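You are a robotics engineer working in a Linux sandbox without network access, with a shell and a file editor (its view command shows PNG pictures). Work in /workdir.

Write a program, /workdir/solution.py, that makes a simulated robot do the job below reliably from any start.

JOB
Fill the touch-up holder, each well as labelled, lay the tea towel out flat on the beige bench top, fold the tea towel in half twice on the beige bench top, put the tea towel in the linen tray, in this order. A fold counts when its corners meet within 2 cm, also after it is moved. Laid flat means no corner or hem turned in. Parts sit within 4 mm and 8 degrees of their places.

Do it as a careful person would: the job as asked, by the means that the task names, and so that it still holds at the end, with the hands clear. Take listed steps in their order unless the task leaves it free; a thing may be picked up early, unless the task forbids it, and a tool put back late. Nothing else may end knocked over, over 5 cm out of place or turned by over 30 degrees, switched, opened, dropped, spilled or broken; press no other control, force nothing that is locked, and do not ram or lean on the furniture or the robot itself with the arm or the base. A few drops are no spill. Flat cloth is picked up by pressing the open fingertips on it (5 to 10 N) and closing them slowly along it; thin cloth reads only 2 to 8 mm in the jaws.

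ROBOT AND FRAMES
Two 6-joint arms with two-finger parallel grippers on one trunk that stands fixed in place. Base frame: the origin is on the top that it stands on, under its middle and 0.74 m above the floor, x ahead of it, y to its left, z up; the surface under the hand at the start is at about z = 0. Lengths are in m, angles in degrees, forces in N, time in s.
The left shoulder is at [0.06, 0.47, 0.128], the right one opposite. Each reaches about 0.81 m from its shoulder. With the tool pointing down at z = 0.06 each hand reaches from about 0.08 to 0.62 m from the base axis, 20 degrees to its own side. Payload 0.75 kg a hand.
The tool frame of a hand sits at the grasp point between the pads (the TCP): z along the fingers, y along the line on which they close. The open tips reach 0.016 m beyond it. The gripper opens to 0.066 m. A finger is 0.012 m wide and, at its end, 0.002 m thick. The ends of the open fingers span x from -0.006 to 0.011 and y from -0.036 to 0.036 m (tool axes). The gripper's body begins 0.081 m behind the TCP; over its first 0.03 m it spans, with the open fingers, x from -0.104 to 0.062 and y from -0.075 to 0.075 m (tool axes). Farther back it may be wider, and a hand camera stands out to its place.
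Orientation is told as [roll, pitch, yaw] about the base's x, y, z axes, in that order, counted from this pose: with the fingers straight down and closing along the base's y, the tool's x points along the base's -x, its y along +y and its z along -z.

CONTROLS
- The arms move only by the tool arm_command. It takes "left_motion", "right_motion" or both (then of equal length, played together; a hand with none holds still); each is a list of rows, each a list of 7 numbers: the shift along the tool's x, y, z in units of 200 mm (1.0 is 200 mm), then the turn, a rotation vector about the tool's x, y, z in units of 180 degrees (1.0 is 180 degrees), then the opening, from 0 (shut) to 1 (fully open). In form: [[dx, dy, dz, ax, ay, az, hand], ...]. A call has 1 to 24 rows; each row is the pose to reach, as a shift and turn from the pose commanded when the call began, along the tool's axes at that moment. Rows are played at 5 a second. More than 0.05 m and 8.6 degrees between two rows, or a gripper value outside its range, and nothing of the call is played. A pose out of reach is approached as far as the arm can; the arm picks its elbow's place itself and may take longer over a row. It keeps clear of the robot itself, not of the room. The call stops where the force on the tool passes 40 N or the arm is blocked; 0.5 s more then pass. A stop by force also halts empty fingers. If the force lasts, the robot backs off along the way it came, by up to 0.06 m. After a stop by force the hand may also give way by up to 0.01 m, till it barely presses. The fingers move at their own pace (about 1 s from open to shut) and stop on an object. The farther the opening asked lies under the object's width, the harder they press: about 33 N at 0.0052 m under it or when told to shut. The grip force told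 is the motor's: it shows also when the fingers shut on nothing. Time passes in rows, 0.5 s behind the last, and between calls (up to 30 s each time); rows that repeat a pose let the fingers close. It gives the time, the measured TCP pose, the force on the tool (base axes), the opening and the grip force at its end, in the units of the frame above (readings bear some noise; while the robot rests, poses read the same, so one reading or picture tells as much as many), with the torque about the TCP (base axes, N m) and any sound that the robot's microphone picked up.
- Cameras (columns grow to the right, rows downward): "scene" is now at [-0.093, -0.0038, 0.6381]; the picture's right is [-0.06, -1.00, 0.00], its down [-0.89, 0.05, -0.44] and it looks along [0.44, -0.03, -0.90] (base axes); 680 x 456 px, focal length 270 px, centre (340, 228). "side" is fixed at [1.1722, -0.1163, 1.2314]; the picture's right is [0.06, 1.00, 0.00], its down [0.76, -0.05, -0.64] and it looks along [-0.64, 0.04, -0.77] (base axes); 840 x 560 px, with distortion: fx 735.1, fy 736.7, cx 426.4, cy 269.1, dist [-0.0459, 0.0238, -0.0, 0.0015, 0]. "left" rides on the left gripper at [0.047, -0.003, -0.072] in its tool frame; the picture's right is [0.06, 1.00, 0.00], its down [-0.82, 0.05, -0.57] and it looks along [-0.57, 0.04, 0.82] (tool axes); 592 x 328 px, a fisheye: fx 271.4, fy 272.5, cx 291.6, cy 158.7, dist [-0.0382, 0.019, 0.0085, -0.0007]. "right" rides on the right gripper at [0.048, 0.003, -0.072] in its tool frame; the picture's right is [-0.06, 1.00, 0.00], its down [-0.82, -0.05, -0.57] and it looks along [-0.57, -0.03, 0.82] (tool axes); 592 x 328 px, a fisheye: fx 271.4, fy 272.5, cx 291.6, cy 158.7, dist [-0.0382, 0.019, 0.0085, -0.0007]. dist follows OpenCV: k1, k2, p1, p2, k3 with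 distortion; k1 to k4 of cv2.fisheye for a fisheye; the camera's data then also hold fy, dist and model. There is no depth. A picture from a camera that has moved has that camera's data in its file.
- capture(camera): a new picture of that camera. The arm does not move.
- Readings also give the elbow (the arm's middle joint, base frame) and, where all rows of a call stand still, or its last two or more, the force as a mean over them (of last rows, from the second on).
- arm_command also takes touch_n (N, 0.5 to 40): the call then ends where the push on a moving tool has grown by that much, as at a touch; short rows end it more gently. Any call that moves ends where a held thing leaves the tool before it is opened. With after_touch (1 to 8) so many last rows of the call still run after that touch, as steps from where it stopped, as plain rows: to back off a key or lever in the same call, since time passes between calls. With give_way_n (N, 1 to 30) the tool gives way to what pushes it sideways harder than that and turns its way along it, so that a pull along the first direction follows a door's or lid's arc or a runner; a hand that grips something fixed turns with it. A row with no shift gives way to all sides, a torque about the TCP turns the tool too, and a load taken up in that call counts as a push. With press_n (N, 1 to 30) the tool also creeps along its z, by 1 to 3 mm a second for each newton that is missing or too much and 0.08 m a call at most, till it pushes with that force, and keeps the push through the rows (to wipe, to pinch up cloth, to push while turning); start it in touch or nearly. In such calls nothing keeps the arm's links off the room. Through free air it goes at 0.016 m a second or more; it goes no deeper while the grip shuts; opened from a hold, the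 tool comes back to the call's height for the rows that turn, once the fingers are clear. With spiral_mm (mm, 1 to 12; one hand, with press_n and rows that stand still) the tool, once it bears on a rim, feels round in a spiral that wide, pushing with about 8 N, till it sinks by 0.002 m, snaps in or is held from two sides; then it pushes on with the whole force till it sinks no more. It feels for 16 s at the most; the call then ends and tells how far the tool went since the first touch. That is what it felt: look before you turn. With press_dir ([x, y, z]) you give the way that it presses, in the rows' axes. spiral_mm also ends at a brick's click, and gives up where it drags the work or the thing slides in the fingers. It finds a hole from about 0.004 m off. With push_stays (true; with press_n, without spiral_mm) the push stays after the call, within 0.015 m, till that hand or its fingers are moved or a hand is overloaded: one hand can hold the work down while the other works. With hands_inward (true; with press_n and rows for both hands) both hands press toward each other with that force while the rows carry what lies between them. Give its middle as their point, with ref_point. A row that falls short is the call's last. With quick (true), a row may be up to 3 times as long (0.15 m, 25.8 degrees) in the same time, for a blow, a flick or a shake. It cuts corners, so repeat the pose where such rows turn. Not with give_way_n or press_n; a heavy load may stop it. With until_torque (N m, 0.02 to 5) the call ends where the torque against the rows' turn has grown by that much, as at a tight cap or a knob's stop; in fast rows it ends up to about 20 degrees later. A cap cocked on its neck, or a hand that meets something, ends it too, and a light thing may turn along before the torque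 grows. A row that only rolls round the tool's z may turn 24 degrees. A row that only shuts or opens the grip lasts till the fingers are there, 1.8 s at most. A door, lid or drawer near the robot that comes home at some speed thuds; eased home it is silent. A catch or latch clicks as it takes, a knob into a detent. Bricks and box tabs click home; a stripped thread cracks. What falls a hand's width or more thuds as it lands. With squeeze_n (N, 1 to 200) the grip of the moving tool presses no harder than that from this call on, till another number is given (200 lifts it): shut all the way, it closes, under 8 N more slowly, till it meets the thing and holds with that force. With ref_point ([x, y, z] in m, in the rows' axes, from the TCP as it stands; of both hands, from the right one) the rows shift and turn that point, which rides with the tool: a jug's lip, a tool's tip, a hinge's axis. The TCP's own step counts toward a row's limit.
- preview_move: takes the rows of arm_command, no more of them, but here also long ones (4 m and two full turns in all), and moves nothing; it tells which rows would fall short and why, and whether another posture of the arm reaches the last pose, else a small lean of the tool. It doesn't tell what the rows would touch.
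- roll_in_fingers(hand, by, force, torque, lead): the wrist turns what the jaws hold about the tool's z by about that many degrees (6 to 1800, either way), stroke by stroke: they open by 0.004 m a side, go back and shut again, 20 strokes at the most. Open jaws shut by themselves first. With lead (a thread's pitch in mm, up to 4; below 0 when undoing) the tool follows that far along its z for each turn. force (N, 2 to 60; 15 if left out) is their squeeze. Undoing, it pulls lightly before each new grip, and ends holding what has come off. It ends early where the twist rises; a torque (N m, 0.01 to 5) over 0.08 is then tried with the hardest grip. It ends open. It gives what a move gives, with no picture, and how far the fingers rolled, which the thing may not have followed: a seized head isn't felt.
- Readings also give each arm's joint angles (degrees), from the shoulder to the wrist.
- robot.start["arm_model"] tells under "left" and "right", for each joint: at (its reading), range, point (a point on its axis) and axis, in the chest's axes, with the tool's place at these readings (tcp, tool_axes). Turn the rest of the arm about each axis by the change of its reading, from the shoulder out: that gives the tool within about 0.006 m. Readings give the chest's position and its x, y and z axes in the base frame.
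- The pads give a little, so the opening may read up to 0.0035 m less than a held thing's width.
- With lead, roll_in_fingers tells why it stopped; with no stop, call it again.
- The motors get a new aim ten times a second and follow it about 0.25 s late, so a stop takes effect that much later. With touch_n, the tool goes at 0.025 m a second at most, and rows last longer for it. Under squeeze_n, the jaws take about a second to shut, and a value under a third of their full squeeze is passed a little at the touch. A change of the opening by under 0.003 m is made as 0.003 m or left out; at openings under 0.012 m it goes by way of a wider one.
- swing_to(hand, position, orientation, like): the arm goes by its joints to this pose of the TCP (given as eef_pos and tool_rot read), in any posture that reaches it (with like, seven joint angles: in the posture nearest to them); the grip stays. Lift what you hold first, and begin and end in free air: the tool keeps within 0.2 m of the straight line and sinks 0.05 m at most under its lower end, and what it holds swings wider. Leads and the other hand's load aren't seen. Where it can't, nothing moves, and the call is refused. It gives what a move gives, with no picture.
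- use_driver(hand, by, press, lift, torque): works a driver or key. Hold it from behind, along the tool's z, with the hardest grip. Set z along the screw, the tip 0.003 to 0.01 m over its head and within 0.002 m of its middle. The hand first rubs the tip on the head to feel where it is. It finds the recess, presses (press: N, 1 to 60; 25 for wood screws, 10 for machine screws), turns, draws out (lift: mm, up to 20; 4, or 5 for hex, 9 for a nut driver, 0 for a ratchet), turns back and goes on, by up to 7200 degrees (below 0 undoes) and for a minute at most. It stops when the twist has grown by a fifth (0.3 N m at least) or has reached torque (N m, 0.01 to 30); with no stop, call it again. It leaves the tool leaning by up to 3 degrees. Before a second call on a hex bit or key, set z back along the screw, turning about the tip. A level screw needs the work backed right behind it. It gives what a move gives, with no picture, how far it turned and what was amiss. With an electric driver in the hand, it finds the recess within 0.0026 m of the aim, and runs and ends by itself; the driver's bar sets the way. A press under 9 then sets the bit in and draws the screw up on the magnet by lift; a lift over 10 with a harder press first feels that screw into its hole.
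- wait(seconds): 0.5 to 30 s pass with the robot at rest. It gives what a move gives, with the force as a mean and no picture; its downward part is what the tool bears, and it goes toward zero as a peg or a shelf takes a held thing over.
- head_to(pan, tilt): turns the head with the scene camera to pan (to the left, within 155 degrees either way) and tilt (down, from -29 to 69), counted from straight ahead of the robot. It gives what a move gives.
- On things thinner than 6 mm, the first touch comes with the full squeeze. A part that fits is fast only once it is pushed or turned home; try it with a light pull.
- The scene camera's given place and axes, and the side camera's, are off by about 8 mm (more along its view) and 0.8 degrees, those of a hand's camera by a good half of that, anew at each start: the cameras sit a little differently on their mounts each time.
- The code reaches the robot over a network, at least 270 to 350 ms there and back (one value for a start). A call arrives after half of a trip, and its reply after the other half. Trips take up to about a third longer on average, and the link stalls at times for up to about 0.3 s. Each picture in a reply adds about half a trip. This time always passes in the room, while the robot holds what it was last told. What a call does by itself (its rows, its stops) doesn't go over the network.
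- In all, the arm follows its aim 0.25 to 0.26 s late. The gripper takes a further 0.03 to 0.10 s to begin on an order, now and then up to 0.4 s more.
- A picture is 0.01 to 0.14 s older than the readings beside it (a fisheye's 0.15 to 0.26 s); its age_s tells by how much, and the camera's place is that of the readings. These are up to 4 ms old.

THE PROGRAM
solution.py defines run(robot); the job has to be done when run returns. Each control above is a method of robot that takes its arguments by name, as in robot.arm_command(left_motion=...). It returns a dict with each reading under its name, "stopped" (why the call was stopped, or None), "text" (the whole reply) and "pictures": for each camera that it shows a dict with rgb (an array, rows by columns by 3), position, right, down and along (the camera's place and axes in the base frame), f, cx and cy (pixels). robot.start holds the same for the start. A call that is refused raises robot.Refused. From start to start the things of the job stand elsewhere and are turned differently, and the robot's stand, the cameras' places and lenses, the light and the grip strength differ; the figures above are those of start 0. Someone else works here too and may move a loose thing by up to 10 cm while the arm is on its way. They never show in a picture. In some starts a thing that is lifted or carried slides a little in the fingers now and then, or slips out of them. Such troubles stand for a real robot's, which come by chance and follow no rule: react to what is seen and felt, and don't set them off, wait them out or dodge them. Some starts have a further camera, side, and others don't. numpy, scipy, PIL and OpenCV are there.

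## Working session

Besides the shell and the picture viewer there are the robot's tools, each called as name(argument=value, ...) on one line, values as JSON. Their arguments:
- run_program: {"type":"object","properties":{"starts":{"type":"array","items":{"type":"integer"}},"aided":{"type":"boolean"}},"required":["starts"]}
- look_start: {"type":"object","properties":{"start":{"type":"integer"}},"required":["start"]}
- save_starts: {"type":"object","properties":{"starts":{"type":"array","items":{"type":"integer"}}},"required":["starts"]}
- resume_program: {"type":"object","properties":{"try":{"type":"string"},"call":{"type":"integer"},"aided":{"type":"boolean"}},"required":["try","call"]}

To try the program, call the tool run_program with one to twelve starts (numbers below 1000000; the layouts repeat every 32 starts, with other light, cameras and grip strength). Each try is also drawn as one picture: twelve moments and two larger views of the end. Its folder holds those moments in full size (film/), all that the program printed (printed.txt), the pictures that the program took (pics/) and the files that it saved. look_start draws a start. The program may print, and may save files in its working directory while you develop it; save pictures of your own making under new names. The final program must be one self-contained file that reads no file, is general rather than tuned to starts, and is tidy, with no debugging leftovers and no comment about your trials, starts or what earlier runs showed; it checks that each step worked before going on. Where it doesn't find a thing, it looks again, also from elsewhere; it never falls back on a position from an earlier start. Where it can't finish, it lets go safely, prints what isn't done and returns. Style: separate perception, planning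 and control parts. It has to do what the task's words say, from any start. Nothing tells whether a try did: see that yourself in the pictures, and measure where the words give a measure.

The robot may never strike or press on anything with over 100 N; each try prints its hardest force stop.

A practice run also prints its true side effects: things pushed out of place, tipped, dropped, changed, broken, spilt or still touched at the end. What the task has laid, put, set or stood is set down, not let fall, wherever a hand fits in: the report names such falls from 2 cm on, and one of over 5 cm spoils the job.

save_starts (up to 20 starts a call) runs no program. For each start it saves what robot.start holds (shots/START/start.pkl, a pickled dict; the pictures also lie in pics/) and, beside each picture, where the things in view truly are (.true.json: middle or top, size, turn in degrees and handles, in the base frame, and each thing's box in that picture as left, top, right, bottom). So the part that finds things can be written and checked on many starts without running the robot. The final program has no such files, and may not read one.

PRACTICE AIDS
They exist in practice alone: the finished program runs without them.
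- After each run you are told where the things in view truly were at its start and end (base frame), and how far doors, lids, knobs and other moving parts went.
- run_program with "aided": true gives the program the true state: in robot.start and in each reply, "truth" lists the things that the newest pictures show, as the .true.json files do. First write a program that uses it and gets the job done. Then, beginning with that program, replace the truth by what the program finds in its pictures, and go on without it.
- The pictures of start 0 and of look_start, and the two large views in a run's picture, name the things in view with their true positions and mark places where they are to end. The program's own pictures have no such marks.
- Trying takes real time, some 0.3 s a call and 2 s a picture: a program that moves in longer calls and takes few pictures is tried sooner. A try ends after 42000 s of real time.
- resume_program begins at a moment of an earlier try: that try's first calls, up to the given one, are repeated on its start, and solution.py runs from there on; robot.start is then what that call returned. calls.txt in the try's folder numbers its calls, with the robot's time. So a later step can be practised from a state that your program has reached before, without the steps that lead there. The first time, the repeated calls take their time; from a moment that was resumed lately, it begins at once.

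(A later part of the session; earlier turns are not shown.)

```bash
cd /workdir && ls && wc -l src/*.py && cat src/52_towel.py
```

```text
build.py
dev
exp
pics
runs
shots
solution.py
src
start0
tmp
    34 src/00_head.py
   253 src/10_geometry.py
   228 src/20_see_base.py
   153 src/21_see_holder.py
   252 src/22_see_containers.py
   288 src/23_see_towel.py
   199 src/30_plan.py
   343 src/31_plan_towel.py
   207 src/40_control.py
   210 src/41_control_cloth.py
    91 src/50_setup.py
   340 src/51_fill.py
   549 src/52_towel.py
  3147 total


# ======================================================================================
# The job: keeping the towel and the tray in sight
# ======================================================================================

STRIP_SIZE = np.array([0.440, 0.146])
PACKET_SIZE = np.array([0.220, 0.152])
FOLD_PRESS = 7
TIP_DISTANCE = 0.2
LEFTWARD, FORWARD = np.array([0.0, 1.0]), np.array([1.0, 0.0])
def corners(): return np.array(DEV.get('truth', {}).get('tea towel', {}).get('own_corners', np.zeros((4, 3))))  # dev
def tell(name):  # dev
    if 'truth' not in DEV or 'tea towel' not in DEV['truth']: return log(name)  # dev
    c = corners(); D = length(c[:, None] - c) * 1000; t = DEV['truth']['tea towel']  # dev
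    log(name, 'TRUE', (c * 1000).round().astype(int).tolist(), '01 %.0f 32 %.0f 03 %.0f 12 %.0f 02 %.0f 13 %.0f' % (D[0, 1], D[3, 2], D[0, 3], D[1, 2], D[0, 2], D[1, 3]), 'open', t['lies_open'], 'top', t['top_z'])  # dev
def off(p): c = corners(); i = length(c[:, :2] - p[:2]).argmin(); return 'corner %d off %s z %.0f' % (i, ((p[:2] - c[i, :2]) * 1000).round(), c[i, 2] * 1000)  # dev
def side_shot(rig, name):  # dev
    if 'truth' not in DEV or DEV.get('noside'): return  # dev
    try: show(name + '_side', rig.capture('side').rgb[60:500, 130:680])  # dev
    except Trouble: DEV['noside'] = True; rig.capture('scene')  # dev
    tell(name)  # dev


class Watch:
    """Takes the pictures in which the towel and the tray are found."""

    BENCH = Chart((0.0, -0.72), (0.66, 0.52), 0.002)

    def __init__(self, rig, stock, hands):
        self.rig, self.stock, self.hands = rig, stock, hands
        self.tray_error = np.zeros(3)

    def without_holder(self, view):
        block(view, holder_parts(self.stock.holder), margin=4)
        self.stock.hide_seated(view)
        return view

    def survey(self):
        """The towel from the head camera, after noting where the holder and the tray now are."""
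        for pan in (0.0, -12.0, 12.0):
            if pan:
                self.rig.call("head_to", pan=pan, tilt=HEAD_TILT_DEGREES)
            view = self.rig.overview(bare_bench=False)
            self.stock.survey(view)
            self.note_tray(view)
            cloth = Cloth(self.without_holder(view), self.BENCH)
            dump('survey', dict(view=view_state(view), colour=view.colour.astype(np.float16), truth=corners()))  # dev
            if self.hands.room and cloth.area > 0.01:
                return cloth
        raise Trouble("the towel or the tray was not found")

    def note_tray(self, view):
        tray = find_tray(view, self.stock.bench)
        if tray is not None:
            self.set_tray(moved(tray, -self.tray_error))

    def set_tray(self, tray):
        self.hands.room = Room(self.stock.arms, self.stock.holder, tray)

    def measure_tray(self, arm):
        """Finds the tray with a hand's camera, which is more exact than the head's."""
        rough = self.hands.room.tray
        view = self.view_from(arm, at(rough.p, TRAY_HEIGHT), heading(rough.R[:, 1]), 0.36)
        tray = find_tray(view, self.stock.bench, rough.p[:2], 0.03)
        if tray is not None:
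            log('  tray by hand', ((tray.p - rough.p) * 1000).round(), 'true', DEV.get('truth', {}).get('tray', {}).get('top'), tray.p)  # dev
            self.tray_error = self.tray_error + rough.p - tray.p
            self.set_tray(tray)

    def view_from(self, arm, point, yaw, distance):
        """A picture of a point from above, with the hand at a yaw or half a turn from it."""
        pose = plan_look(arm.kinematics, self.hands.room, point, yaw, distance)
        if pose is None:
            raise Trouble(f"the {arm.side} hand cannot get a view")
        self.hands.go_to(arm, pose, FULL_GAP)
        return self.view_here(arm)

    def view_here(self, arm):
        return self.without_holder(self.rig.look(arm, bare_bench=False))

    def tip_closely(self, arm, tip, yaw):
        """A tip of the towel as a hand's camera shows it."""
        view = self.view_from(arm, at(tip.p, 0.0), yaw, TIP_DISTANCE)
        cloth = Cloth(view, Chart.around(tip.p, 0.1, 0.001))
        seen = cloth.tip_near(tip.p, -tip.inward, 0.035)
        show('tip_' + arm.side, draw_cloth(cloth, [seen] if seen else [], marks=[tip.p] + list(corners())))  # dev
        if seen is None or seen.angle > 2.9:
            raise Trouble("the towel's corner is not where it was")
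        log('  tip', arm.side, seen.p, 'angle %.0f' % np.degrees(seen.angle), off(seen.p), 'head', off(tip.p))  # dev
        return seen

    def drape_from(self, arm, top, height, aside, pause):
        self.hands.go_to(arm, plan_level_look(arm.kinematics, self.hands.room, at(top, height), aside), FULL_GAP)
        if pause:
            self.rig.call("wait", seconds=pause)
        drape = Drape(self.without_holder(self.rig.glance(arm, bare_bench=False)), top)
        if not len(drape.rays):
            raise Trouble("the hanging towel does not show")
        return drape

    def dangle(self, arm, top):
        """The lowest corner of the towel under a point once it has stopped swinging, seen from its height; or None."""
        def plausible(dangle):
            return length((dangle.tip - top)[:2]) < 0.13 and 0.15 < top[2] - dangle.tip[2] < 0.54

        height, drapes, found = 0.22, [], []
        for count, aside in enumerate((-0.06, 0.06, -0.04, 0.02, -0.09, 0.09)):
            drape = self.drape_from(arm, top, height, aside, pause=0 if count else 4)
            log('   drape eye', drape.eye, 'height %.3f true %.3f' % (drape.height(), corners()[:, 2].min()))  # dev
            if -0.016 < drape.height() - drape.eye[2] < 0.036:
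                found += filter(plausible, (lowest_corner(other, drape) for other in drapes
                                            if length((other.eye - drape.eye)[:2]) > 0.055))
                drapes.append(drape)
            best = min(found, key=lambda dangle: dangle.doubt, default=None)
            if best and best.doubt < 0.004 + 0.004 * count:
                log('  LOWEST', best.tip, 'doubt %.0f' % (best.doubt * 1000), 'slant', ((best.middle - best.tip) * 1000).round(), 'true', (min(corners() - best.tip, key=length) * 1000).round(), 'heights', corners()[:, 2])  # dev
                return best
            height = np.clip(height + min(each.height() for each in [drape] + drapes) - drape.eye[2] - 0.01, 0.17, 0.54)
        return None

    def corners_of(self, slab):
        """The corners of the open towel, in the slab's order, as the hand on that side sees them; blunt if missing."""
        tips = {}
        for arm, end in zip(self.rig.arms, (1, -1)):
            inward = -end * slab.along
            view = self.view_from(arm, at(slab.place(end, 0) + 0.05 * inward, 0.0), heading(inward), 0.25)
            for side in (1, -1):
                place = slab.place(end, side)
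                cloth = Cloth(view, Chart.around(place, 0.1, 0.001))
                diagonal = unit(inward - side * left_of(slab.along))
                tips[end, side] = cloth.corner_near(place, diagonal) or Tip(place, diagonal, np.pi)
                tip = tips[end, side]  # dev
                show('corner%d%d' % (end, side), draw_cloth(cloth, [tip], marks=corners())); log('  corner', end, side, off(tip.p), 'angle %.0f' % np.degrees(tip.angle))  # dev
        return [tips[shares] for shares in CORNER_SHARES]

    def from_above(self, arm, slab, distance, z):
        """A folded piece in one picture of a hand's camera."""
        view = self.view_from(arm, at(slab.centre, z), heading(left_of(slab.along)), distance)
        dump('above', dict(view=view_state(view), colour=view.colour.astype(np.float16), z=z, slab=tuple(slab), truth=corners()))  # dev
        return Cloth(view, Chart.around(slab.centre, slab.size[0] / 2 + 0.05, 0.001), z)

    def line_at(self, arm, place, inward):
        """Where the plaid's white line nearest to a place meets the hem under a hovering hand, if it shows."""
        cloth = Cloth(self.view_here(arm), Chart.around(place, 0.08, 0.0005))
        found = cloth.line_at_hem(place, inward)
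        show('line_' + arm.side, draw_cloth(cloth, marks=[place] + ([] if found is None else [found])))  # dev
        log('  line', arm.side, None if found is None else (np.array([(found - place) @ left_of(inward), (found - place) @ inward]) * 1000).round(1))  # dev
        if cloth.distance_to(np.array([place + 0.02 * inward]))[0] > 0.005:
            raise Trouble("the towel is not where it was")
        return found if found is not None and length(found - place) < 0.02 else place

    def beside_line(self, arm, inward):
        """How far left of the nearest white line the middle of two pressing fingertips is, looking inward; or None."""
        tip = arm.tip
        cloth = Cloth(self.view_here(arm), Chart.around(tip[:2], 0.07, 0.0005), tip[2])
        found = cloth.white_line(tip[:2], inward, (-0.01, 0.04))
        show('astride_' + arm.side, draw_cloth(cloth, marks=[tip] + ([found[0], found[0] + 0.04 * found[1]] if found else []))); dump('astride', dict(view=view_state(DEV['view']), colour=DEV['view'].colour.astype(np.float16), tip=tip, inward=inward, truth=corners()))  # dev
        return found and (tip[:2] - found[0]) @ left_of(found[1])


# ======================================================================================
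# The job: laying the towel flat
# ======================================================================================

Pinch = namedtuple("Pinch", "inset gap press")


class Spreading:
    """Opens the crumpled towel and lays it out by a long hem."""

    EAR_PINCHES = [Pinch(0.030, 0.050, 7), Pinch(0.036, 0.058, 8), Pinch(0.042, 0.064, 9)]
    CORNER_PINCHES = [Pinch(0.035, 0.050, 6), Pinch(0.039, 0.058, 7.5), Pinch(0.044, 0.064, 9)]

    def __init__(self, rig, hands, watch):
        self.rig, self.hands, self.watch = rig, hands, watch
        self.openings = self.lays = self.last_way = 0

    def advance(self, cloth, hems):
        """Lays the towel out anew by the best of these hems while that still helps, or else opens it up."""
        hems = sorted(filter(self.can_take, hems), key=lambda hem: hem.fault + 0.012 * (hem.way == self.last_way))
        log('  hems', [(round(h.fault, 3), h.way, off(h.left.p), off(h.right.p)) for h in hems])  # dev
        if hems and self.lays < (8 if cloth.area > 0.118 else 3):
            self.lays += 1
            for arm, tip in zip(self.rig.arms, (hems[0].left, hems[0].right)):
                self.take(arm, tip, exactly=True)
            self.lay_out(hems[0].way)
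        else:
            self.lays = 0
            self.open_up(cloth)

    # Taking hold

    def pinch_pose(self, arm, tip, pinch, exactly):
        """Exactly: closing along the corner's middle line, which leaves it flat; else across the tip."""
        across, slack = (tip.inward, 30) if exactly else (left_of(tip.inward), 90)
        spot = at(tip.p + pinch.inset * tip.inward, 0.0)
        return plan_pinch(arm.kinematics, self.hands.room, spot, across, pinch.gap, slack,
                          self.hands.hand(self.rig.other(arm)))

    def can_take(self, hem):
        return all(self.pinch_pose(arm, tip, self.CORNER_PINCHES[0], True)
                   for arm, tip in zip(self.rig.arms, (hem.left, hem.right)))

    def take(self, arm, tip, exactly):
        """Pinches the towel at a tip, deeper and harder at each try."""
        hands = self.hands
        for pinch in self.CORNER_PINCHES if exactly else self.EAR_PINCHES:
            pose = self.pinch_pose(arm, tip, pinch, exactly)
            if pose and plan_look(arm.kinematics, hands.room, at(tip.p, 0.0), yaw_of(pose.R), TIP_DISTANCE):
                tip = self.watch.tip_closely(arm, tip, yaw_of(pose.R))
                pose = self.pinch_pose(arm, tip, pinch, exactly)
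            if pose is None:
                raise Trouble("the towel's corner is out of reach")
            hands.go_to(arm, moved(pose, HOVER * UP), pinch.gap)
            hands.touch(arm, pose)
            if exactly:
                hands.level(arm, pinch.press)
            hands.shut([arm], pinch.press)
            hands.rise([arm], 0.03)
            log('  TAKE', arm.side, pinch, 'gap', arm.gap, 'lean %.0f' % np.degrees(np.arccos(-pose.R[2, 2])))  # dev
            if arm.gap > EMPTY_GAP:
                return
        raise Trouble("the towel's corner could not be pinched")

    # Opening up

    def open_up(self, cloth):
        """Passes the hanging towel from hand to hand by its lowest corner, and lays it down by a diagonal."""
        hands = self.hands
        arm, tip = self.first_tip(cloth)
        self.take(arm, tip, exactly=False)
        for diagonal in (0.445, 0.425, 0.41, 0.39, 0.36):
            span = self.take_lowest(arm)
            hands.carry_pair(plan_spread(hands.room, hands.both(), span - 0.015), speed=0.2, rest=2)
            side_shot(self.rig, 'spread')  # dev
            if span > diagonal:
                return self.lay_diagonal()
            self.drop_end(arm)
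            arm = self.rig.other(arm)
        raise Trouble("no two opposite corners of the towel were found")

    def first_tip(self, cloth):
        """A hand and a tip that sticks out of the heap toward the robot; another one each time."""
        middle = cloth.points.mean(axis=0)
        options = []
        for tip in sorted(cloth.tips(), key=lambda tip: 0.3 * tip.p[0] - length(tip.p - middle)):
            arms = sorted(self.rig.arms, key=lambda arm: length(tip.p - arm.kinematics.shoulder[:2]))
            options += itertools.islice(((arm, tip) for arm in arms
                                         if self.pinch_pose(arm, tip, self.EAR_PINCHES[0], False)), 1)
        if not options:
            raise Trouble("no corner of the towel is within reach")
        self.openings += 1
        return options[(self.openings - 1) % len(options) % 3]

    def take_lowest(self, holder):
        """Lets the towel hang from one hand and takes its lowest corner with the other; returns the length between."""
        hands, taker = self.hands, self.rig.other(holder)
        hands.carry({holder: plan_hoist(hands.hand(holder))}, speed=0.2)
        for depth in (0.008, 0.016, 0.012):
            dangle = self.watch.dangle(taker, holder.tip)
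            hands.check_carried([holder], None)
            side_shot(self.rig, 'hang')  # dev
            if dangle and hands.catch(taker, dangle, depth):
                side_shot(self.rig, 'caught'); log('  CAUGHT', taker.side, taker.gap, 'span %.3f' % length(holder.tip - taker.pose.p), 'corner in tool', (min(corners() - taker.pose.p, key=length) @ taker.pose.R * 1000).round(), 'holder', (length(corners() - holder.tip) * 1000).round())  # dev
< truncated lines 291-302 >
...wo free corners beyond it."""
        hands, lane = self.hands, self.hands.room.lane
        hands.carry_pair(pair_routes(hands.both(), [(0.52, lane, 0.31)]), speed=0.15, rest=3)
        side_shot(self.rig, 'out')  # dev
        hands.lay(dict(zip(self.rig.arms, plan_lay(hands.room, hands.both(), (0.19, lane + 0.04), 0.26))))
        side_shot(self.rig, 'down')  # dev
        hands.let_go(self.rig.arms)

    # Laying out

    def lay_out(self, way):
        """Lifts the held hem till the towel hangs free, and lays it down toward +x (way 1) or -x (way -1)."""
        hands, self.last_way = self.hands, way
        hands.carry_pair(plan_hem_lift(hands.room, hands.both(), way), speed=0.15, rest=2)
        hands.pull_taut(0.005, 0.42, ease=0.006)
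        side_shot(self.rig, 'hem')  # dev
        routes = plan_lay(hands.room, hands.both(), (0.475 if way > 0 else 0.14, hands.room.lane), 0.262)
        hands.lay(dict(zip(self.rig.arms, routes)))
        side_shot(self.rig, 'laid')  # dev
        hands.let_go(self.rig.arms)


# ======================================================================================
# The job: folding the towel and putting it in the tray
# ======================================================================================

class Folding:
    """Folds by lifting the fold's line, so that the two halves hang together, and laying them down."""

    def __init__(self, rig, hands, watch):
        self.rig, self.hands, self.watch = rig, hands, watch
        self.rumpled = False

    def plan(self, fold, *ends):
        return plan_fold([arm.kinematics for arm in self.rig.arms], self.hands.room, fold, np.array(ends))

    def smooth_hem(self, hem):
        """Draws a long hem taut between two fingertips, which takes the creases out of its corners."""
        routes = [plan_stroke(arm.kinematics, self.hands.room, tip, unit(tip.p - other.p))
                  for arm, tip, other in zip(self.rig.arms, (hem.left, hem.right), (hem.right, hem.left))]
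        if all(routes):
            self.hands.slide(dict(zip(self.rig.arms, routes)), 4)
        tell('smoothed')  # dev

    def press_astride(self, arm, goal, inward, offset, tolerance):
        """Presses the open fingers down at a pose, and anew till their middle is by an offset left of the white line."""
        aside, pose, last_miss = at(left_of(inward), 0.0), goal, 0.0
        for allowed in tolerance * np.array([1.0, 1.0, 1.1, 1.4, 1.8, np.inf]):
            self.hands.touch(arm, pose)
            self.hands.level(arm, FOLD_PRESS)
            beside, astray = self.watch.beside_line(arm, inward), arm.tip - tip_of(goal)
            miss = astray @ aside if beside is None else beside - offset
            log('  ASTRIDE', arm.side, beside and round(beside * 1000, 1), 'want %.1f' % (offset * 1000), 'by joints', (astray @ np.column_stack([aside, at(inward, 0)]) * 1000).round(1))  # dev
            if abs(miss) < allowed:
                return
            gain = 0.9 + 0.4 * np.sign(miss * last_miss)
            pose, last_miss = moved(pose, -gain * miss * aside - 0.5 * (astray[:2] @ inward) * at(inward, 0.0)), miss
            self.hands.rise([arm], HOVER)

    def pinch_line(self, fold, plan):
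        """Pinches both ends of a fold's line together, so that the halves slide up to it squarely."""
        hands, arms, inwards = self.hands, self.rig.arms, unit(plan.ends[::-1] - plan.ends)
        for arm, pose in zip(arms, plan.pinches):
            hands.go_to(arm, moved(pose, HOVER * UP), fold.gap)
        line = [self.watch.line_at(*each) for each in zip(arms, plan.ends, inwards)]
        offset = np.clip((plan.ends - line).mean(axis=0) @ left_of(inwards[0]), -fold.off_line, fold.off_line)
        log('  CENTRE beside line %.1f' % ((plan.ends - line).mean(axis=0) @ left_of(inwards[0]) * 1000), 'gap', fold.gap)  # dev
        for arm, pose, end, inward, side in zip(arms, plan.pinches, plan.ends, inwards, (1, -1)):
            place = self.watch.line_at(arm, end, inward) + side * offset * left_of(inward)
            self.press_astride(arm, moved(pose, at(place - end, 0.0)), inward, side * offset, fold.tolerance)
        hands.shut(arms, FOLD_PRESS, fold.lead)
        log('  SHUT', [arm.gap for arm in arms]); side_shot(self.rig, 'pinched')  # dev
        if any(arm.gap < least_gap for arm, least_gap in zip(arms, fold.least_gaps)):
            self.rig.grip(arms, fold.gap, rows=12, press_n=FOLD_PRESS)
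            hands.rise(arms, 0.05)
            self.rumpled = True
            raise Trouble("the fold's line was not pinched through all layers")
        pinched = {arm: arm.pose for arm in arms}
        for arm in arms * (fold is SECOND_FOLD): v = self.watch.view_here(arm); dump('shut', dict(view=view_state(v), colour=v.colour.astype(np.float16), tip=arm.tip, truth=corners()))  # dev
        hands.rise(arms, HOVER)
        return pinched

    def fold(self, fold, plan):
        hands, arms = self.hands, self.rig.arms
        pinched = self.pinch_line(fold, plan)
        middle = np.mean([tip_of(pose)[:2] for pose in pinched.values()], axis=0)
        base = Pose(at(middle, plan.base.p[2]), plan.base.R)
        holds = {arm: relative(base, pose) for arm, pose in pinched.items()}
        if DEV.get('steps'):  # dev
            for frame in plan.lift[1:-1:2]: hands.carry({arm: [compose(frame, hold)] for arm, hold in holds.items()}, 0.1); side_shot(self.rig, 'lift'); log('    ', [a.tip for a in arms])  # dev
            plan = plan._replace(lift=plan.lift[-1:])  # dev
        hands.carry({arm: [compose(frame, hold) for frame in plan.lift] for arm, hold in holds.items()}, 0.1, rest=3)
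        hands.pull_taut(0.003, length(plan.ends[0] - plan.ends[1]) + 0.01)
        side_shot(self.rig, 'fold_hang'); log('   tips', [a.tip for a in arms], 'from left tip', (length(corners() - arms[0].tip) * 1000).round())  # dev
        holds = {arm: relative(plan.lift[-1], arm.aim) for arm in arms}
        hands.lay({arm: [compose(frame, hold) for frame in plan.lay] for arm, hold in holds.items()})
        side_shot(self.rig, 'fold_down')  # dev
        for arm in arms:
            hands.slip_off(arm, 0.03 * at(unit((arm.tip - self.rig.other(arm).tip)[:2]), 0.0))

    def turn_strip(self, slab):
        """Slides the once-folded towel to where the second fold is made, and draws it to its full length."""
        now, goal = slab.facing(LEFTWARD - FORWARD).pose(), place_for_second_fold(self.hands.room)
        contacts = {self.rig.left: np.array([0.15, 0.03]), self.rig.right: np.array([-0.16, -0.03])}
        stretch = 0.02 + max(STRIP_SIZE[0] - slab.size[0], 0.0) / 0.31
        self.hands.slide({arm: plan_slide(arm.kinematics, now, goal, contact, stretch)
                          for arm, contact in contacts.items()}, 2)
        self.rumpled = False

    def inspect_strip(self, rough):
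        """The once-folded towel's outline if its halves lie on each other, or else None."""
        cloth = self.watch.from_above(self.rig.left, rough, 0.28, 0.005)
        if cloth.area < 0.02:
            return None
        slab = cloth.slab().facing(FORWARD)
        show('strip', draw_cloth(cloth, slab=slab, marks=corners())); tell('strip'); log('  size', (slab.size * 1000).round(), 'shortfall %.0f' % (slab.shortfall * 1000), 'turn %.1f' % np.degrees(wrap(heading(slab.along), np.pi)), slab.centre)  # dev
        if DEV.get('lenient'): return slab  # dev
        return slab if (np.abs(slab.size - STRIP_SIZE) < 0.012).all() else None

    def inspect_packet(self, rough, z):
        """The twice-folded towel's outline if its layers lie on each other, or else None."""
        cloth = self.watch.from_above(self.rig.right, rough, 0.30, z + 0.008)
        if cloth.area < 0.01:
            return None
        slab = cloth.slab().facing(FORWARD)
        show('packet', draw_cloth(cloth, slab=slab, marks=corners())); tell('packet'); log('  size', (slab.size * 1000).round(), 'shortfall %.0f' % (slab.shortfall * 1000), 'turn %.1f' % np.degrees(heading(slab.along)), slab.centre)  # dev
        if DEV.get('lenient'): return slab  # dev
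        return slab if (np.abs(slab.size - PACKET_SIZE) < 0.02).all() else None

    def put_in_tray(self, slab):
        """Scoops the packet up by its fold and lays it in the tray, or first slides it to where that can be done."""
        hands, arm = self.hands, self.rig.right
        outward = -slab.along
        scoop = plan_scoop(arm.kinematics, hands.room, slab.place(-1, 0) + 0.005 * left_of(slab.along), outward)
        if scoop is None:
            goal = flat_pose((0.27 + PACKET_SIZE[0] / 2, hands.room.lane - 0.06), heading(slab.along))
            hands.slide({arm: plan_slide(arm.kinematics, slab.pose(), goal, np.zeros(2))}, 3)
            return
        self.watch.measure_tray(arm)
        hands.scoop(arm, scoop)
        log('  scooped', arm.gap)  # dev
        if arm.gap < 0.003:
            hands.slip_off(arm)
            raise Trouble("the folded towel was not taken by all its layers")
        hold = hands.hand(arm)._replace(pose=arm.pose)
        hands.carry({arm: in_steps([arm.aim] + plan_carry(hold, hands.room.tray, outward)[0])}, 0.1, rest=3)
        side_shot(self.rig, 'carry')  # dev
        self.watch.note_tray(self.rig.overview(bare_bench=False))
        _, beyond, lay = plan_carry(hold, hands.room.tray, outward)
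        hands.carry({arm: in_steps([arm.aim, beyond])}, 0.12, rest=4)
        hands.lay({arm: lay})
        side_shot(self.rig, 'in_tray')  # dev
        hands.slip_off(arm)


# ======================================================================================
# The job as a whole
# ======================================================================================

TOWEL_STEPS = ["laying the towel flat and folding it", "folding the towel again", "putting the towel in the tray"]


class TowelJob:
    """Looks how far the towel has got, takes the next step, and starts over if the folds are spoilt."""

    STEPS = 30

    def __init__(self, rig, stock):
        self.rig, self.hands = rig, ClothHands(rig)
        self.watch = Watch(rig, stock, self.hands)
        self.spreading = Spreading(rig, self.hands, self.watch)
        self.folding = Folding(rig, self.hands, self.watch)
        self.folds = 0

    def run(self):
        for _ in range(self.STEPS):
            if DEV['t'] > DEV.get('cap', 1e9) + 300 * self.folds: raise Trouble('cap')  # dev
            try:
                done = self.step(self.watch.survey())
                self.hands.park(*self.rig.arms)
                if done:
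                    return
            except Trouble as trouble:
                log('TROUBLE', trouble); side_shot(self.rig, 'trouble')  # dev
                self.withdraw()
        raise Trouble("no tries are left")

    def undone(self):
        return TOWEL_STEPS[self.folds:]

    def withdraw(self):
        """Lets go of the towel and takes the hands to the sides."""
        if self.hands.room:
            with contextlib.suppress(Trouble):
                self.hands.give_up_hold()
            with contextlib.suppress(Trouble):
                self.hands.park(*self.rig.arms)

    def step(self, cloth):
        """Takes one step; true if the job is found done."""
        slab = cloth.slab()
        show('survey', draw_cloth(cloth, cloth.tips(), slab)); tell('STEP folds %d' % self.folds); log('  head size', (slab.size * 1000).round(), 'shortfall %.0f' % (slab.shortfall * 1000), 'area %.3f' % cloth.area, slab.centre, 'lane %.3f' % self.hands.room.lane)  # dev
        if (np.abs(slab.size - [TOWEL_SIZE, STRIP_SIZE, PACKET_SIZE][self.folds]) > 0.035).any():
            self.folds = 0
            self.spreading.advance(cloth, long_hems(cloth))
        elif self.folds == 0:
            self.fold_if_flat(cloth, slab)
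        elif self.folds == 1:
            self.fold_again(slab)
        else:
            return self.stow(slab)
        return False

    def fold_if_flat(self, cloth, rough):
        if rough.shortfall > 0.045 or abs(rough.along[1]) < 0.9:
            return self.spreading.advance(cloth, long_hems(cloth))
        near_left, near_right, far_right, far_left = tips = self.watch.corners_of(rough.facing(LEFTWARD))
        tell('inspect')  # dev
        if lies_flat(tips) and length(far_left.p - far_right.p) < length(near_left.p - near_right.p) + 0.008:
            self.folding.smooth_hem(hem_between(far_left, far_right, rough.centre))
            near_left, near_right, far_right, far_left = tips = self.watch.corners_of(rough.facing(LEFTWARD))
            tell('inspect')  # dev
        ends = (near_left.p + far_left.p) / 2, (near_right.p + far_right.p) / 2
        plan = self.folding.plan(FIRST_FOLD, *ends) if lies_flat(tips) else None
        if plan is None:
            self.hands.park(*self.rig.arms)
            hems = hem_between(near_left, near_right, rough.centre), hem_between(far_left, far_right, rough.centre)
            self.spreading.advance(cloth, [hem for hem in hems if max(hem.left.angle, hem.right.angle) < np.pi])
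        else:
            self.folding.fold(FIRST_FOLD, plan)
            self.folds = 1

    def fold_again(self, rough):
        if abs(rough.along[0]) < 0.97 or self.folding.rumpled:
            return self.folding.turn_strip(rough)
        slab = self.folding.inspect_strip(rough)
        plan = slab and self.folding.plan(SECOND_FOLD, slab.place(0, 1), slab.place(0, -1))
        if slab is None:
            self.folds = 0
        elif plan is None:
            self.folding.turn_strip(slab)
        else:
            self.folding.fold(SECOND_FOLD, plan)
            self.folds = 2

    def stow(self, rough):
        in_tray = self.hands.room.in_tray(rough.centre)
        slab = self.folding.inspect_packet(rough, TRAY_FLOOR * in_tray)
        if slab is None or (in_tray and not self.hands.room.in_tray(slab.corners()).all()):
            self.folds = 0
        elif in_tray:
            return True
        else:
            self.folding.put_in_tray(slab)
        return False


def run(robot):
    rig, stage = Rig(robot), None
    try:
        stage = Filling(rig, *set_up(rig))
        dump('cal', dict(arms=[(a.kinematics.joint_errors, tuple(a.mount)) for a in rig.arms], head_mount=tuple(rig.head_mount), holder=tuple(stage.stock.holder), bench=stage.stock.bench))  # dev
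        stage.run()
        log('FILLED')  # dev
        stage = TowelJob(rig, stage.stock)
        stage.run()
        log('DONE'); side_shot(rig, 'end')  # dev
        print("Done: the holder is filled, and the towel lies folded twice in the tray.")
    except Trouble as trouble:
        if stage:
            stage.withdraw()
        undone = stage.undone() if stage else ["filling the holder"] + TOWEL_STEPS
        print(f"Stopped, as {trouble}. Not done: {', '.join(undone)}.")
```

```bash
cd /workdir && cat src/23_see_towel.py
```

```text
# ======================================================================================
# Perception: the towel and the tray
# ======================================================================================

TOWEL_SIZE = np.array([0.435, 0.295])
PLAID_PITCH = 0.040
TRAY_HALF = np.array([0.1485, 0.1185])
TRAY_HEIGHT = 0.030
TRAY_FLOOR = 0.004
SHARP_CORNER, BLUNT_CORNER = np.radians([100, 120])
CORNER_SHARES = ((1, 1), (-1, 1), (-1, -1), (1, -1))

Tip = namedtuple("Tip", "p inward angle")


class Slab(namedtuple("Slab", "centre along size shortfall")):
    """The rectangle round a piece of cloth; shortfall is the farthest that the cloth stays inside its border."""

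    def place(self, along, across):
        """The point at these shares, from -1 to 1, of the half length and the half width."""
        return self.centre + (along * self.size[0] * self.along + across * self.size[1] * left_of(self.along)) / 2

    def corners(self):
        return np.array([self.place(*shares) for shares in CORNER_SHARES])

    def facing(self, way):
        """The same slab with its long axis pointing to the side of a direction."""
        return self._replace(along=self.along * np.copysign(1.0, self.along @ way))

    def pose(self):
        return flat_pose(self.centre, heading(self.along))


class Cloth:
    """The towel in a view, drawn on a level plane as if seen from straight above."""

    def __init__(self, view, chart, z=0.003):
        self.chart = chart
        colours, self.seen = chart.draw(view, view.colour, z)
        self.colours = colours * self.seen[..., None]
        blue, _ = blue_tint(self.colours)
        near_blue = ndimage.distance_transform_edt(blue < 0.04) * chart.cell < 0.008
        labels, _ = ndimage.label(ndimage.binary_opening((blue > -0.07) & near_blue & self.seen))
        blue_areas = np.bincount(labels[(blue > 0.04) & (labels > 0)], minlength=labels.max() + 1) * chart.cell ** 2
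        self.mask = ndimage.binary_fill_holes(blue_areas[labels] > max(0.0006, 0.15 * blue_areas.max()))
        self.points = chart.places[self.mask]
        self.area = len(self.points) * chart.cell ** 2
        DEV['cloth'] = self  # dev

    def tip_near(self, place, outward, reach=0.05):
        """The point of cloth that sticks out most near a place, or None if there is no cloth."""
        radius = 0.035
        points = self.points[length(self.points - place) < reach + radius]
        if (length(points - place) < reach).sum() < 20:
            return None
        for _ in range(4):
            near = points[length(points - place) < reach]
            ahead = near @ outward
            tip = near[ahead > ahead.max() - 0.001].mean(axis=0)
            behind = points[length(points - tip) < radius]
            outward = unit(tip - behind.mean(axis=0))
        return Tip(tip, -outward, 2 * len(behind) * (self.chart.cell / radius) ** 2)

    def corner_near(self, place, inward):
        """A corner by the sharp edge of its blue, with its angle just behind the tip; None if there is no cloth."""
        cell, depth = self.chart.cell, 0.01
        bridged = ndimage.distance_transform_edt(blue_tint(self.colours)[0] < 0.04) * cell < 0.006
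        tight = self.mask & ndimage.binary_fill_holes(ndimage.distance_transform_edt(bridged) * cell > 0.0055)
        points = self.chart.places[tight & (length(self.chart.places - place) < 0.08)]
        if len(points) < 200:
            return None
        behind = points @ inward - (points @ inward).min()
        angle = 2 * np.arctan((behind < depth).sum() * (cell / depth) ** 2)
        return Tip(points[behind < 0.0015].mean(axis=0), inward, angle)

    def tips(self):
        """The corners of the outline."""
        cells = int(0.03 / self.chart.cell)
        disc = (length(np.stack(np.indices((2 * cells + 1,) * 2), axis=-1) - cells) <= cells).astype(np.float32)
        share = cv2.filter2D((self.mask | ~self.seen).astype(np.float32), -1, disc / disc.sum())
        share[~self.mask] = 1.0
        tips = []
        for place in self.chart.places[(share == ndimage.minimum_filter(share, 2 * cells + 1)) & (share < 0.42)]:
            around = self.points[length(self.points - place) < 0.03].mean(axis=0)
            tip = self.tip_near(place, unit(place - around), 0.02)
            if tip and all(length(tip.p - other.p) > 0.02 for other in tips):
                tips.append(tip)
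        return tips

    def distance_to(self, places):
        """How far places are from the cloth; nil where they are hidden."""
        return self.chart.read(ndimage.distance_transform_edt(self.seen & ~self.mask) * self.chart.cell, places)

    def slab(self):
        centre, size, degrees = cv2.minAreaRect(self.points.astype(np.float32))
        along = direction(np.radians(degrees + 90 * (size[1] > size[0])))
        slab = Slab(np.array(centre), along, np.sort(size)[::-1], 0.0)
        corners = slab.corners()
        border = np.linspace(corners, np.roll(corners, 1, axis=0), 40)
        return slab._replace(shortfall=self.distance_to(border).max())

    def redness(self):
        """Where the plaid's white lines are."""
        return self.colours[..., 0] / np.maximum(self.colours[..., 2], 1.0)

    def weave_along(self, way, region):
        """The share of the pattern in a region of the chart that comes from lines about along a direction."""
        inner = region & ndimage.binary_erosion(self.mask, iterations=int(0.004 / self.chart.cell))
        if inner.sum() * self.chart.cell ** 2 < 0.004:
            return 0.0
        places, values = self.chart.places[inner], self.redness[inner] - self.redness[inner].mean()

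        def share(slant):
            across = places @ left_of(direction(heading(way) + slant))
            rows = ((across - across.min()) / 0.003).astype(int)
            return (np.bincount(rows, values) ** 2 / np.maximum(np.bincount(rows), 1)).sum() / (values @ values)

        return max(map(share, np.radians(np.arange(-8, 9, 2))))

    def white_line(self, place, inward, depths):
        """A point abreast of a place and the direction of the plaid's nearest white line that runs inward; or None."""
        offsets = np.arange(-PLAID_PITCH / 2, PLAID_PITCH / 2, 0.00025)
        inner = ndimage.binary_erosion(self.mask & self.seen, iterations=int(0.003 / self.chart.cell))
        best = (0.12, None)
        for slant in np.radians(np.arange(-8, 9)):
            way = direction(heading(inward) + slant)
            places = place + offsets[:, None, None] * left_of(way) + np.arange(*depths, 0.002)[:, None] * way
            valid = self.chart.read(inner, places) > 0.99
            count = valid.sum(axis=1)
            profile = (self.chart.read(self.redness, places) * valid).sum(axis=1) / np.maximum(count, 1)
            if (count > 8).mean() > 0.5:
                rise = ndimage.gaussian_filter1d(np.where(count > 8, profile - np.median(profile[count > 8]), 0.0), 8)
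                if rise.max() > best[0]:
                    best = (rise.max(), (place + offsets[rise.argmax()] * left_of(way), way))
        return best[1]

    def line_at_hem(self, place, inward):
        """Where the plaid's white line that runs inward from near a place meets the hem; None if none shows."""
        found = self.white_line(place, inward, (0.008, 0.07))
        if found is None:
            return None
        line = found[0] + np.arange(-0.03, 0.03, 0.0005)[:, None] * found[1]
        covered = self.chart.read(self.mask, line) > 0.5
        return line[covered.argmax()] if covered.any() and not covered[0] else None


Hem = namedtuple("Hem", "fault left right way")


def hem_between(left, right, middle, fault=0.0):
    """A long hem; way is 1 if it lies beyond the cloth's middle, and -1 if it lies before it."""
    blunt = sum(abs(tip.angle - SHARP_CORNER) for tip in (left, right))
    fault += max(TOWEL_SIZE[0] - length(left.p - right.p), 0.0) + 0.03 * blunt
    return Hem(fault, left, right, int(np.copysign(1, (middle - right.p) @ left_of(left.p - right.p))))


def long_hems(cloth):
    """The pairs of tips that look like the ends of a long hem which lies uppermost."""
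    hems = []
    for left, right in itertools.combinations(sorted(cloth.tips(), key=lambda tip: -tip.p[1]), 2):
        span, hem = length(left.p - right.p), unit(left.p - right.p)
        if 0.34 < span < TOWEL_SIZE[0] + 0.025 and hem[1] > 0.45 and cloth.area > 0.052:
            inside = (cloth.chart.places - right.p) @ left_of(hem)
            inside *= np.sign(inside[cloth.mask].mean())
            outside = (inside[cloth.mask] < -0.025).mean()
            midway = np.abs((cloth.chart.places - right.p) @ hem - span / 2) < 0.25 * span
            weave = cloth.weave_along(hem, midway & (inside > 0.005) & (inside < 0.06))
            log('   hem? span %.3f outside %.2f weave %.2f' % (span, outside, weave), off(left.p), off(right.p))  # dev
            if outside < 0.3 and weave > 0.18 and inside[cloth.mask].max() > 0.175:
                hems.append(hem_between(left, right, cloth.points.mean(axis=0), 0.05 * outside - 0.2 * min(weave, 0.3)))
    return hems


def lies_flat(tips):
    """Whether these four corners are sharp and as far apart as the towel is long and wide."""
    places = np.array([tip.p for tip in tips])
    short = np.tile(TOWEL_SIZE, 2) - length(places - np.roll(places, -1, axis=0))
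    log('  short', (short * 1000).round(), 'angles', np.degrees([c.angle for c in tips]).round())  # dev
    return (np.abs(short) < [0.026, 0.020] * 2).all() and max(tip.angle for tip in tips) < BLUNT_CORNER


class Drape:
    """The towel in a level view, as it hangs under a point."""

    def __init__(self, view, top):
        self.eye, self.top = view.pose.p, top
        rays = view.rays(np.stack(np.indices(view.blocked.shape)[::-1], axis=-1))
        toward = np.abs(wrap(heading(rays.T).T - heading(top - self.eye))) < 0.7
        blue, violet = blue_tint(ndimage.gaussian_filter(view.colour, (1, 1, 0)))
        blue[~toward | (view.blocked > 0)] = -1.0
        cyan = (blue > 0.03) & (violet < 0.51)
        mask = (blue > -0.015) & (ndimage.distance_transform_edt(~cyan) < 28)
        labels, _ = ndimage.label(ndimage.distance_transform_edt(~mask) < 7)
        sizes = np.bincount(labels[cyan], minlength=labels.max() + 1)
        body = sizes[labels] >= max(sizes.max(), 300)
        by_finger = ndimage.binary_dilation(view.blocked, iterations=3) & (rays[..., 2] > 0.05)
        cut_off = np.isin(labels, labels[by_finger & (ndimage.distance_transform_edt(~body) < 100)])
        mask &= body | (cut_off & (sizes[labels] > 4))
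        self.rays = rays[mask]
        im = np.where(view.blocked[..., None] > 0, view.rgb // 2, view.rgb).astype(np.uint8); im[mask ^ ndimage.binary_erosion(mask)] = (255, 0, 0)  # dev
        for c in view.project(corners()): cv2.circle(im, (int(np.clip(c[0], -99, 999)), int(np.clip(c[1], -99, 999))), 3, (255, 0, 255), 1)  # dev
        show('drape', im); dump('drape', dict(view=view_state(view), top=top, truth=corners())); self.im = im; self.view = view  # dev

    def height(self):
        """The height of its lowest point, if that is straight under the top."""
        return self.eye[2] + length((self.top - self.eye)[:2]) * (self.rays[:, 2] / length(self.rays[:, :2])).min()

    def fan(self, axes):
        """For each ray to the cloth: how far the plane through it and the first axis is raised, and its slope in it."""
        aside, ahead, up = (self.rays @ axes).T
        return np.arctan2(up, ahead), aside / np.hypot(up, ahead)


Dangle = namedtuple("Dangle", "tip middle doubt")


def lowest_corner(first, second):
    """The hanging towel's lowest tip and its middle a bite further up, from two drapes seen side by side.

    Its doubt is how far the two disagree on the tip's height.
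    """
    def middle_slope(rises, slopes, rise):
        rise, lowest = max(rise, rises.min() + 0.01), slopes[rises.argmin()]
        cut = slopes[(np.abs(rises - rise) < 0.015) & (np.abs(slopes - lowest) < 0.05 + 1.5 * (rise - rises.min()))]
        return (cut.min() + cut.max()) / 2 if len(cut) else lowest

    def point_at(rise):
        a, b = (middle_slope(*fan, rise) for fan in fans)
        return first.eye + axes @ [a, np.cos(rise), np.sin(rise)] * length(base) / max(a - b, 0.01)

    base, toward = second.eye - first.eye, first.top - first.eye
    ahead = unit(np.cross(UP, base) * (np.cross(UP, base) @ toward))
    axes = np.column_stack([unit(base), ahead, unit(UP - unit(base) * unit(base)[2])])
    fans = first.fan(axes), second.fan(axes)
    lowest, doubted = sorted(rises.min() for rises, _ in fans)
    tip = point_at(lowest)
    distance = np.clip((tip - first.eye) @ ahead, 0.12, 0.32)
    middle = point_at(lowest + 0.023 / distance)
    slant = (middle - tip)[:2]
    return Dangle(tip, tip + at(unit(slant) * min(length(slant), 0.025), 0.023), (doubted - lowest) * distance)


def tray_parts(tray):
    sides = np.array([-1, 1])
    return [placed(tray, box(TRAY_HALF[0] * sides, TRAY_HALF[1] * sides, (0.0, TRAY_HEIGHT)))]


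def search_tray(view, bench, centre, reach, yaws, cell):
    """The tray's pose within reach of a place, by its pale inside and its bright rim, and how well they show."""
    stamp = Chart.around((0, 0), 0.21, cell)
    chart = Chart.around(centre, reach + 0.21, cell)
    colours, seen = chart.draw(view, view.colour, TRAY_HEIGHT)
    blue, _ = blue_tint(colours)
    light = np.log(colours.sum(axis=-1) + 30)
    over_bench = view.on_level(view.project(at(chart.places, TRAY_HEIGHT)), 0.0)[..., 0] < bench[0] - 0.01
    seen = ndimage.binary_erosion(seen, iterations=3) & (blue < 0.0)
    pale = np.clip((blue + 0.105) / 0.02, -1, 1) * (seen & over_bench)
    bright = np.clip((light - ndimage.gaussian_filter(light, 0.004 / cell)) / 0.04, -1, 1) * seen
    best = (-np.inf, None)
    for yaw in yaws:
        out = (np.abs(stamp.places @ about_z(yaw)[:2, :2]) - TRAY_HALF).max(axis=-1)
        zones = [(pale, (out < -0.004) & (out > -0.04), 0.25), (pale, (out > 0.004) & (out < 0.035), -0.25),
                 (bright, np.abs(out) <= max(cell / 2, 0.001), 0.5)]
        score = sum(weight * cv2.matchTemplate(feature.astype(np.float32), (zone / zone.sum()).astype(np.float32),
                                               cv2.TM_CCORR) for feature, zone, weight in zones)
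        index = np.unravel_index(score.argmax(), score.shape)
        if score[index] > best[0]:
            best = (score[index], flat_pose(chart.low + cell * np.array(index) - stamp.low, yaw))
    return best[1], best[0]


def find_tray(view, bench, centre=(0.38, -0.46), reach=0.2):
    """The tray's pose, with its long side about along x, or None."""
    rough, _ = search_tray(view, bench, centre, reach, np.radians(np.arange(-24, 25, 4)), 0.004)
    yaws = heading(rough.R[:, 0]) + np.radians(np.arange(-3, 3.1, 1))
    tray, score = search_tray(view, bench, rough.p, 0.016, yaws, 0.002)
    log('  tray', tray.p, '%.1f %.2f' % (np.degrees(heading(tray.R[:, 0])), score))  # dev
    return tray if score > 0.25 else None
def draw_cloth(cloth, tips=(), slab=None, marks=(), size=360):  # dev
    im = np.clip(cloth.colours, 0, 255).astype(np.uint8).copy(); im[cloth.mask ^ ndimage.binary_erosion(cloth.mask)] = (255, 0, 0)  # dev
    P = lambda p: tuple(int(round(x)) for x in ((np.asarray(p)[:2] - cloth.chart.low) / cloth.chart.cell)[::-1])  # dev
    for t in tips: cv2.line(im, P(t.p), P(t.p + 0.03 * t.inward), (0, 255, 0), 1)  # dev
    if slab is not None: cv2.polylines(im, [np.array([P(c) for c in slab.corners()])], True, (255, 255, 0), 1)  # dev
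    for m in marks: cv2.circle(im, P(m), 3, (255, 0, 255), 1)  # dev
    return im[::-1, ::-1]  # dev
```

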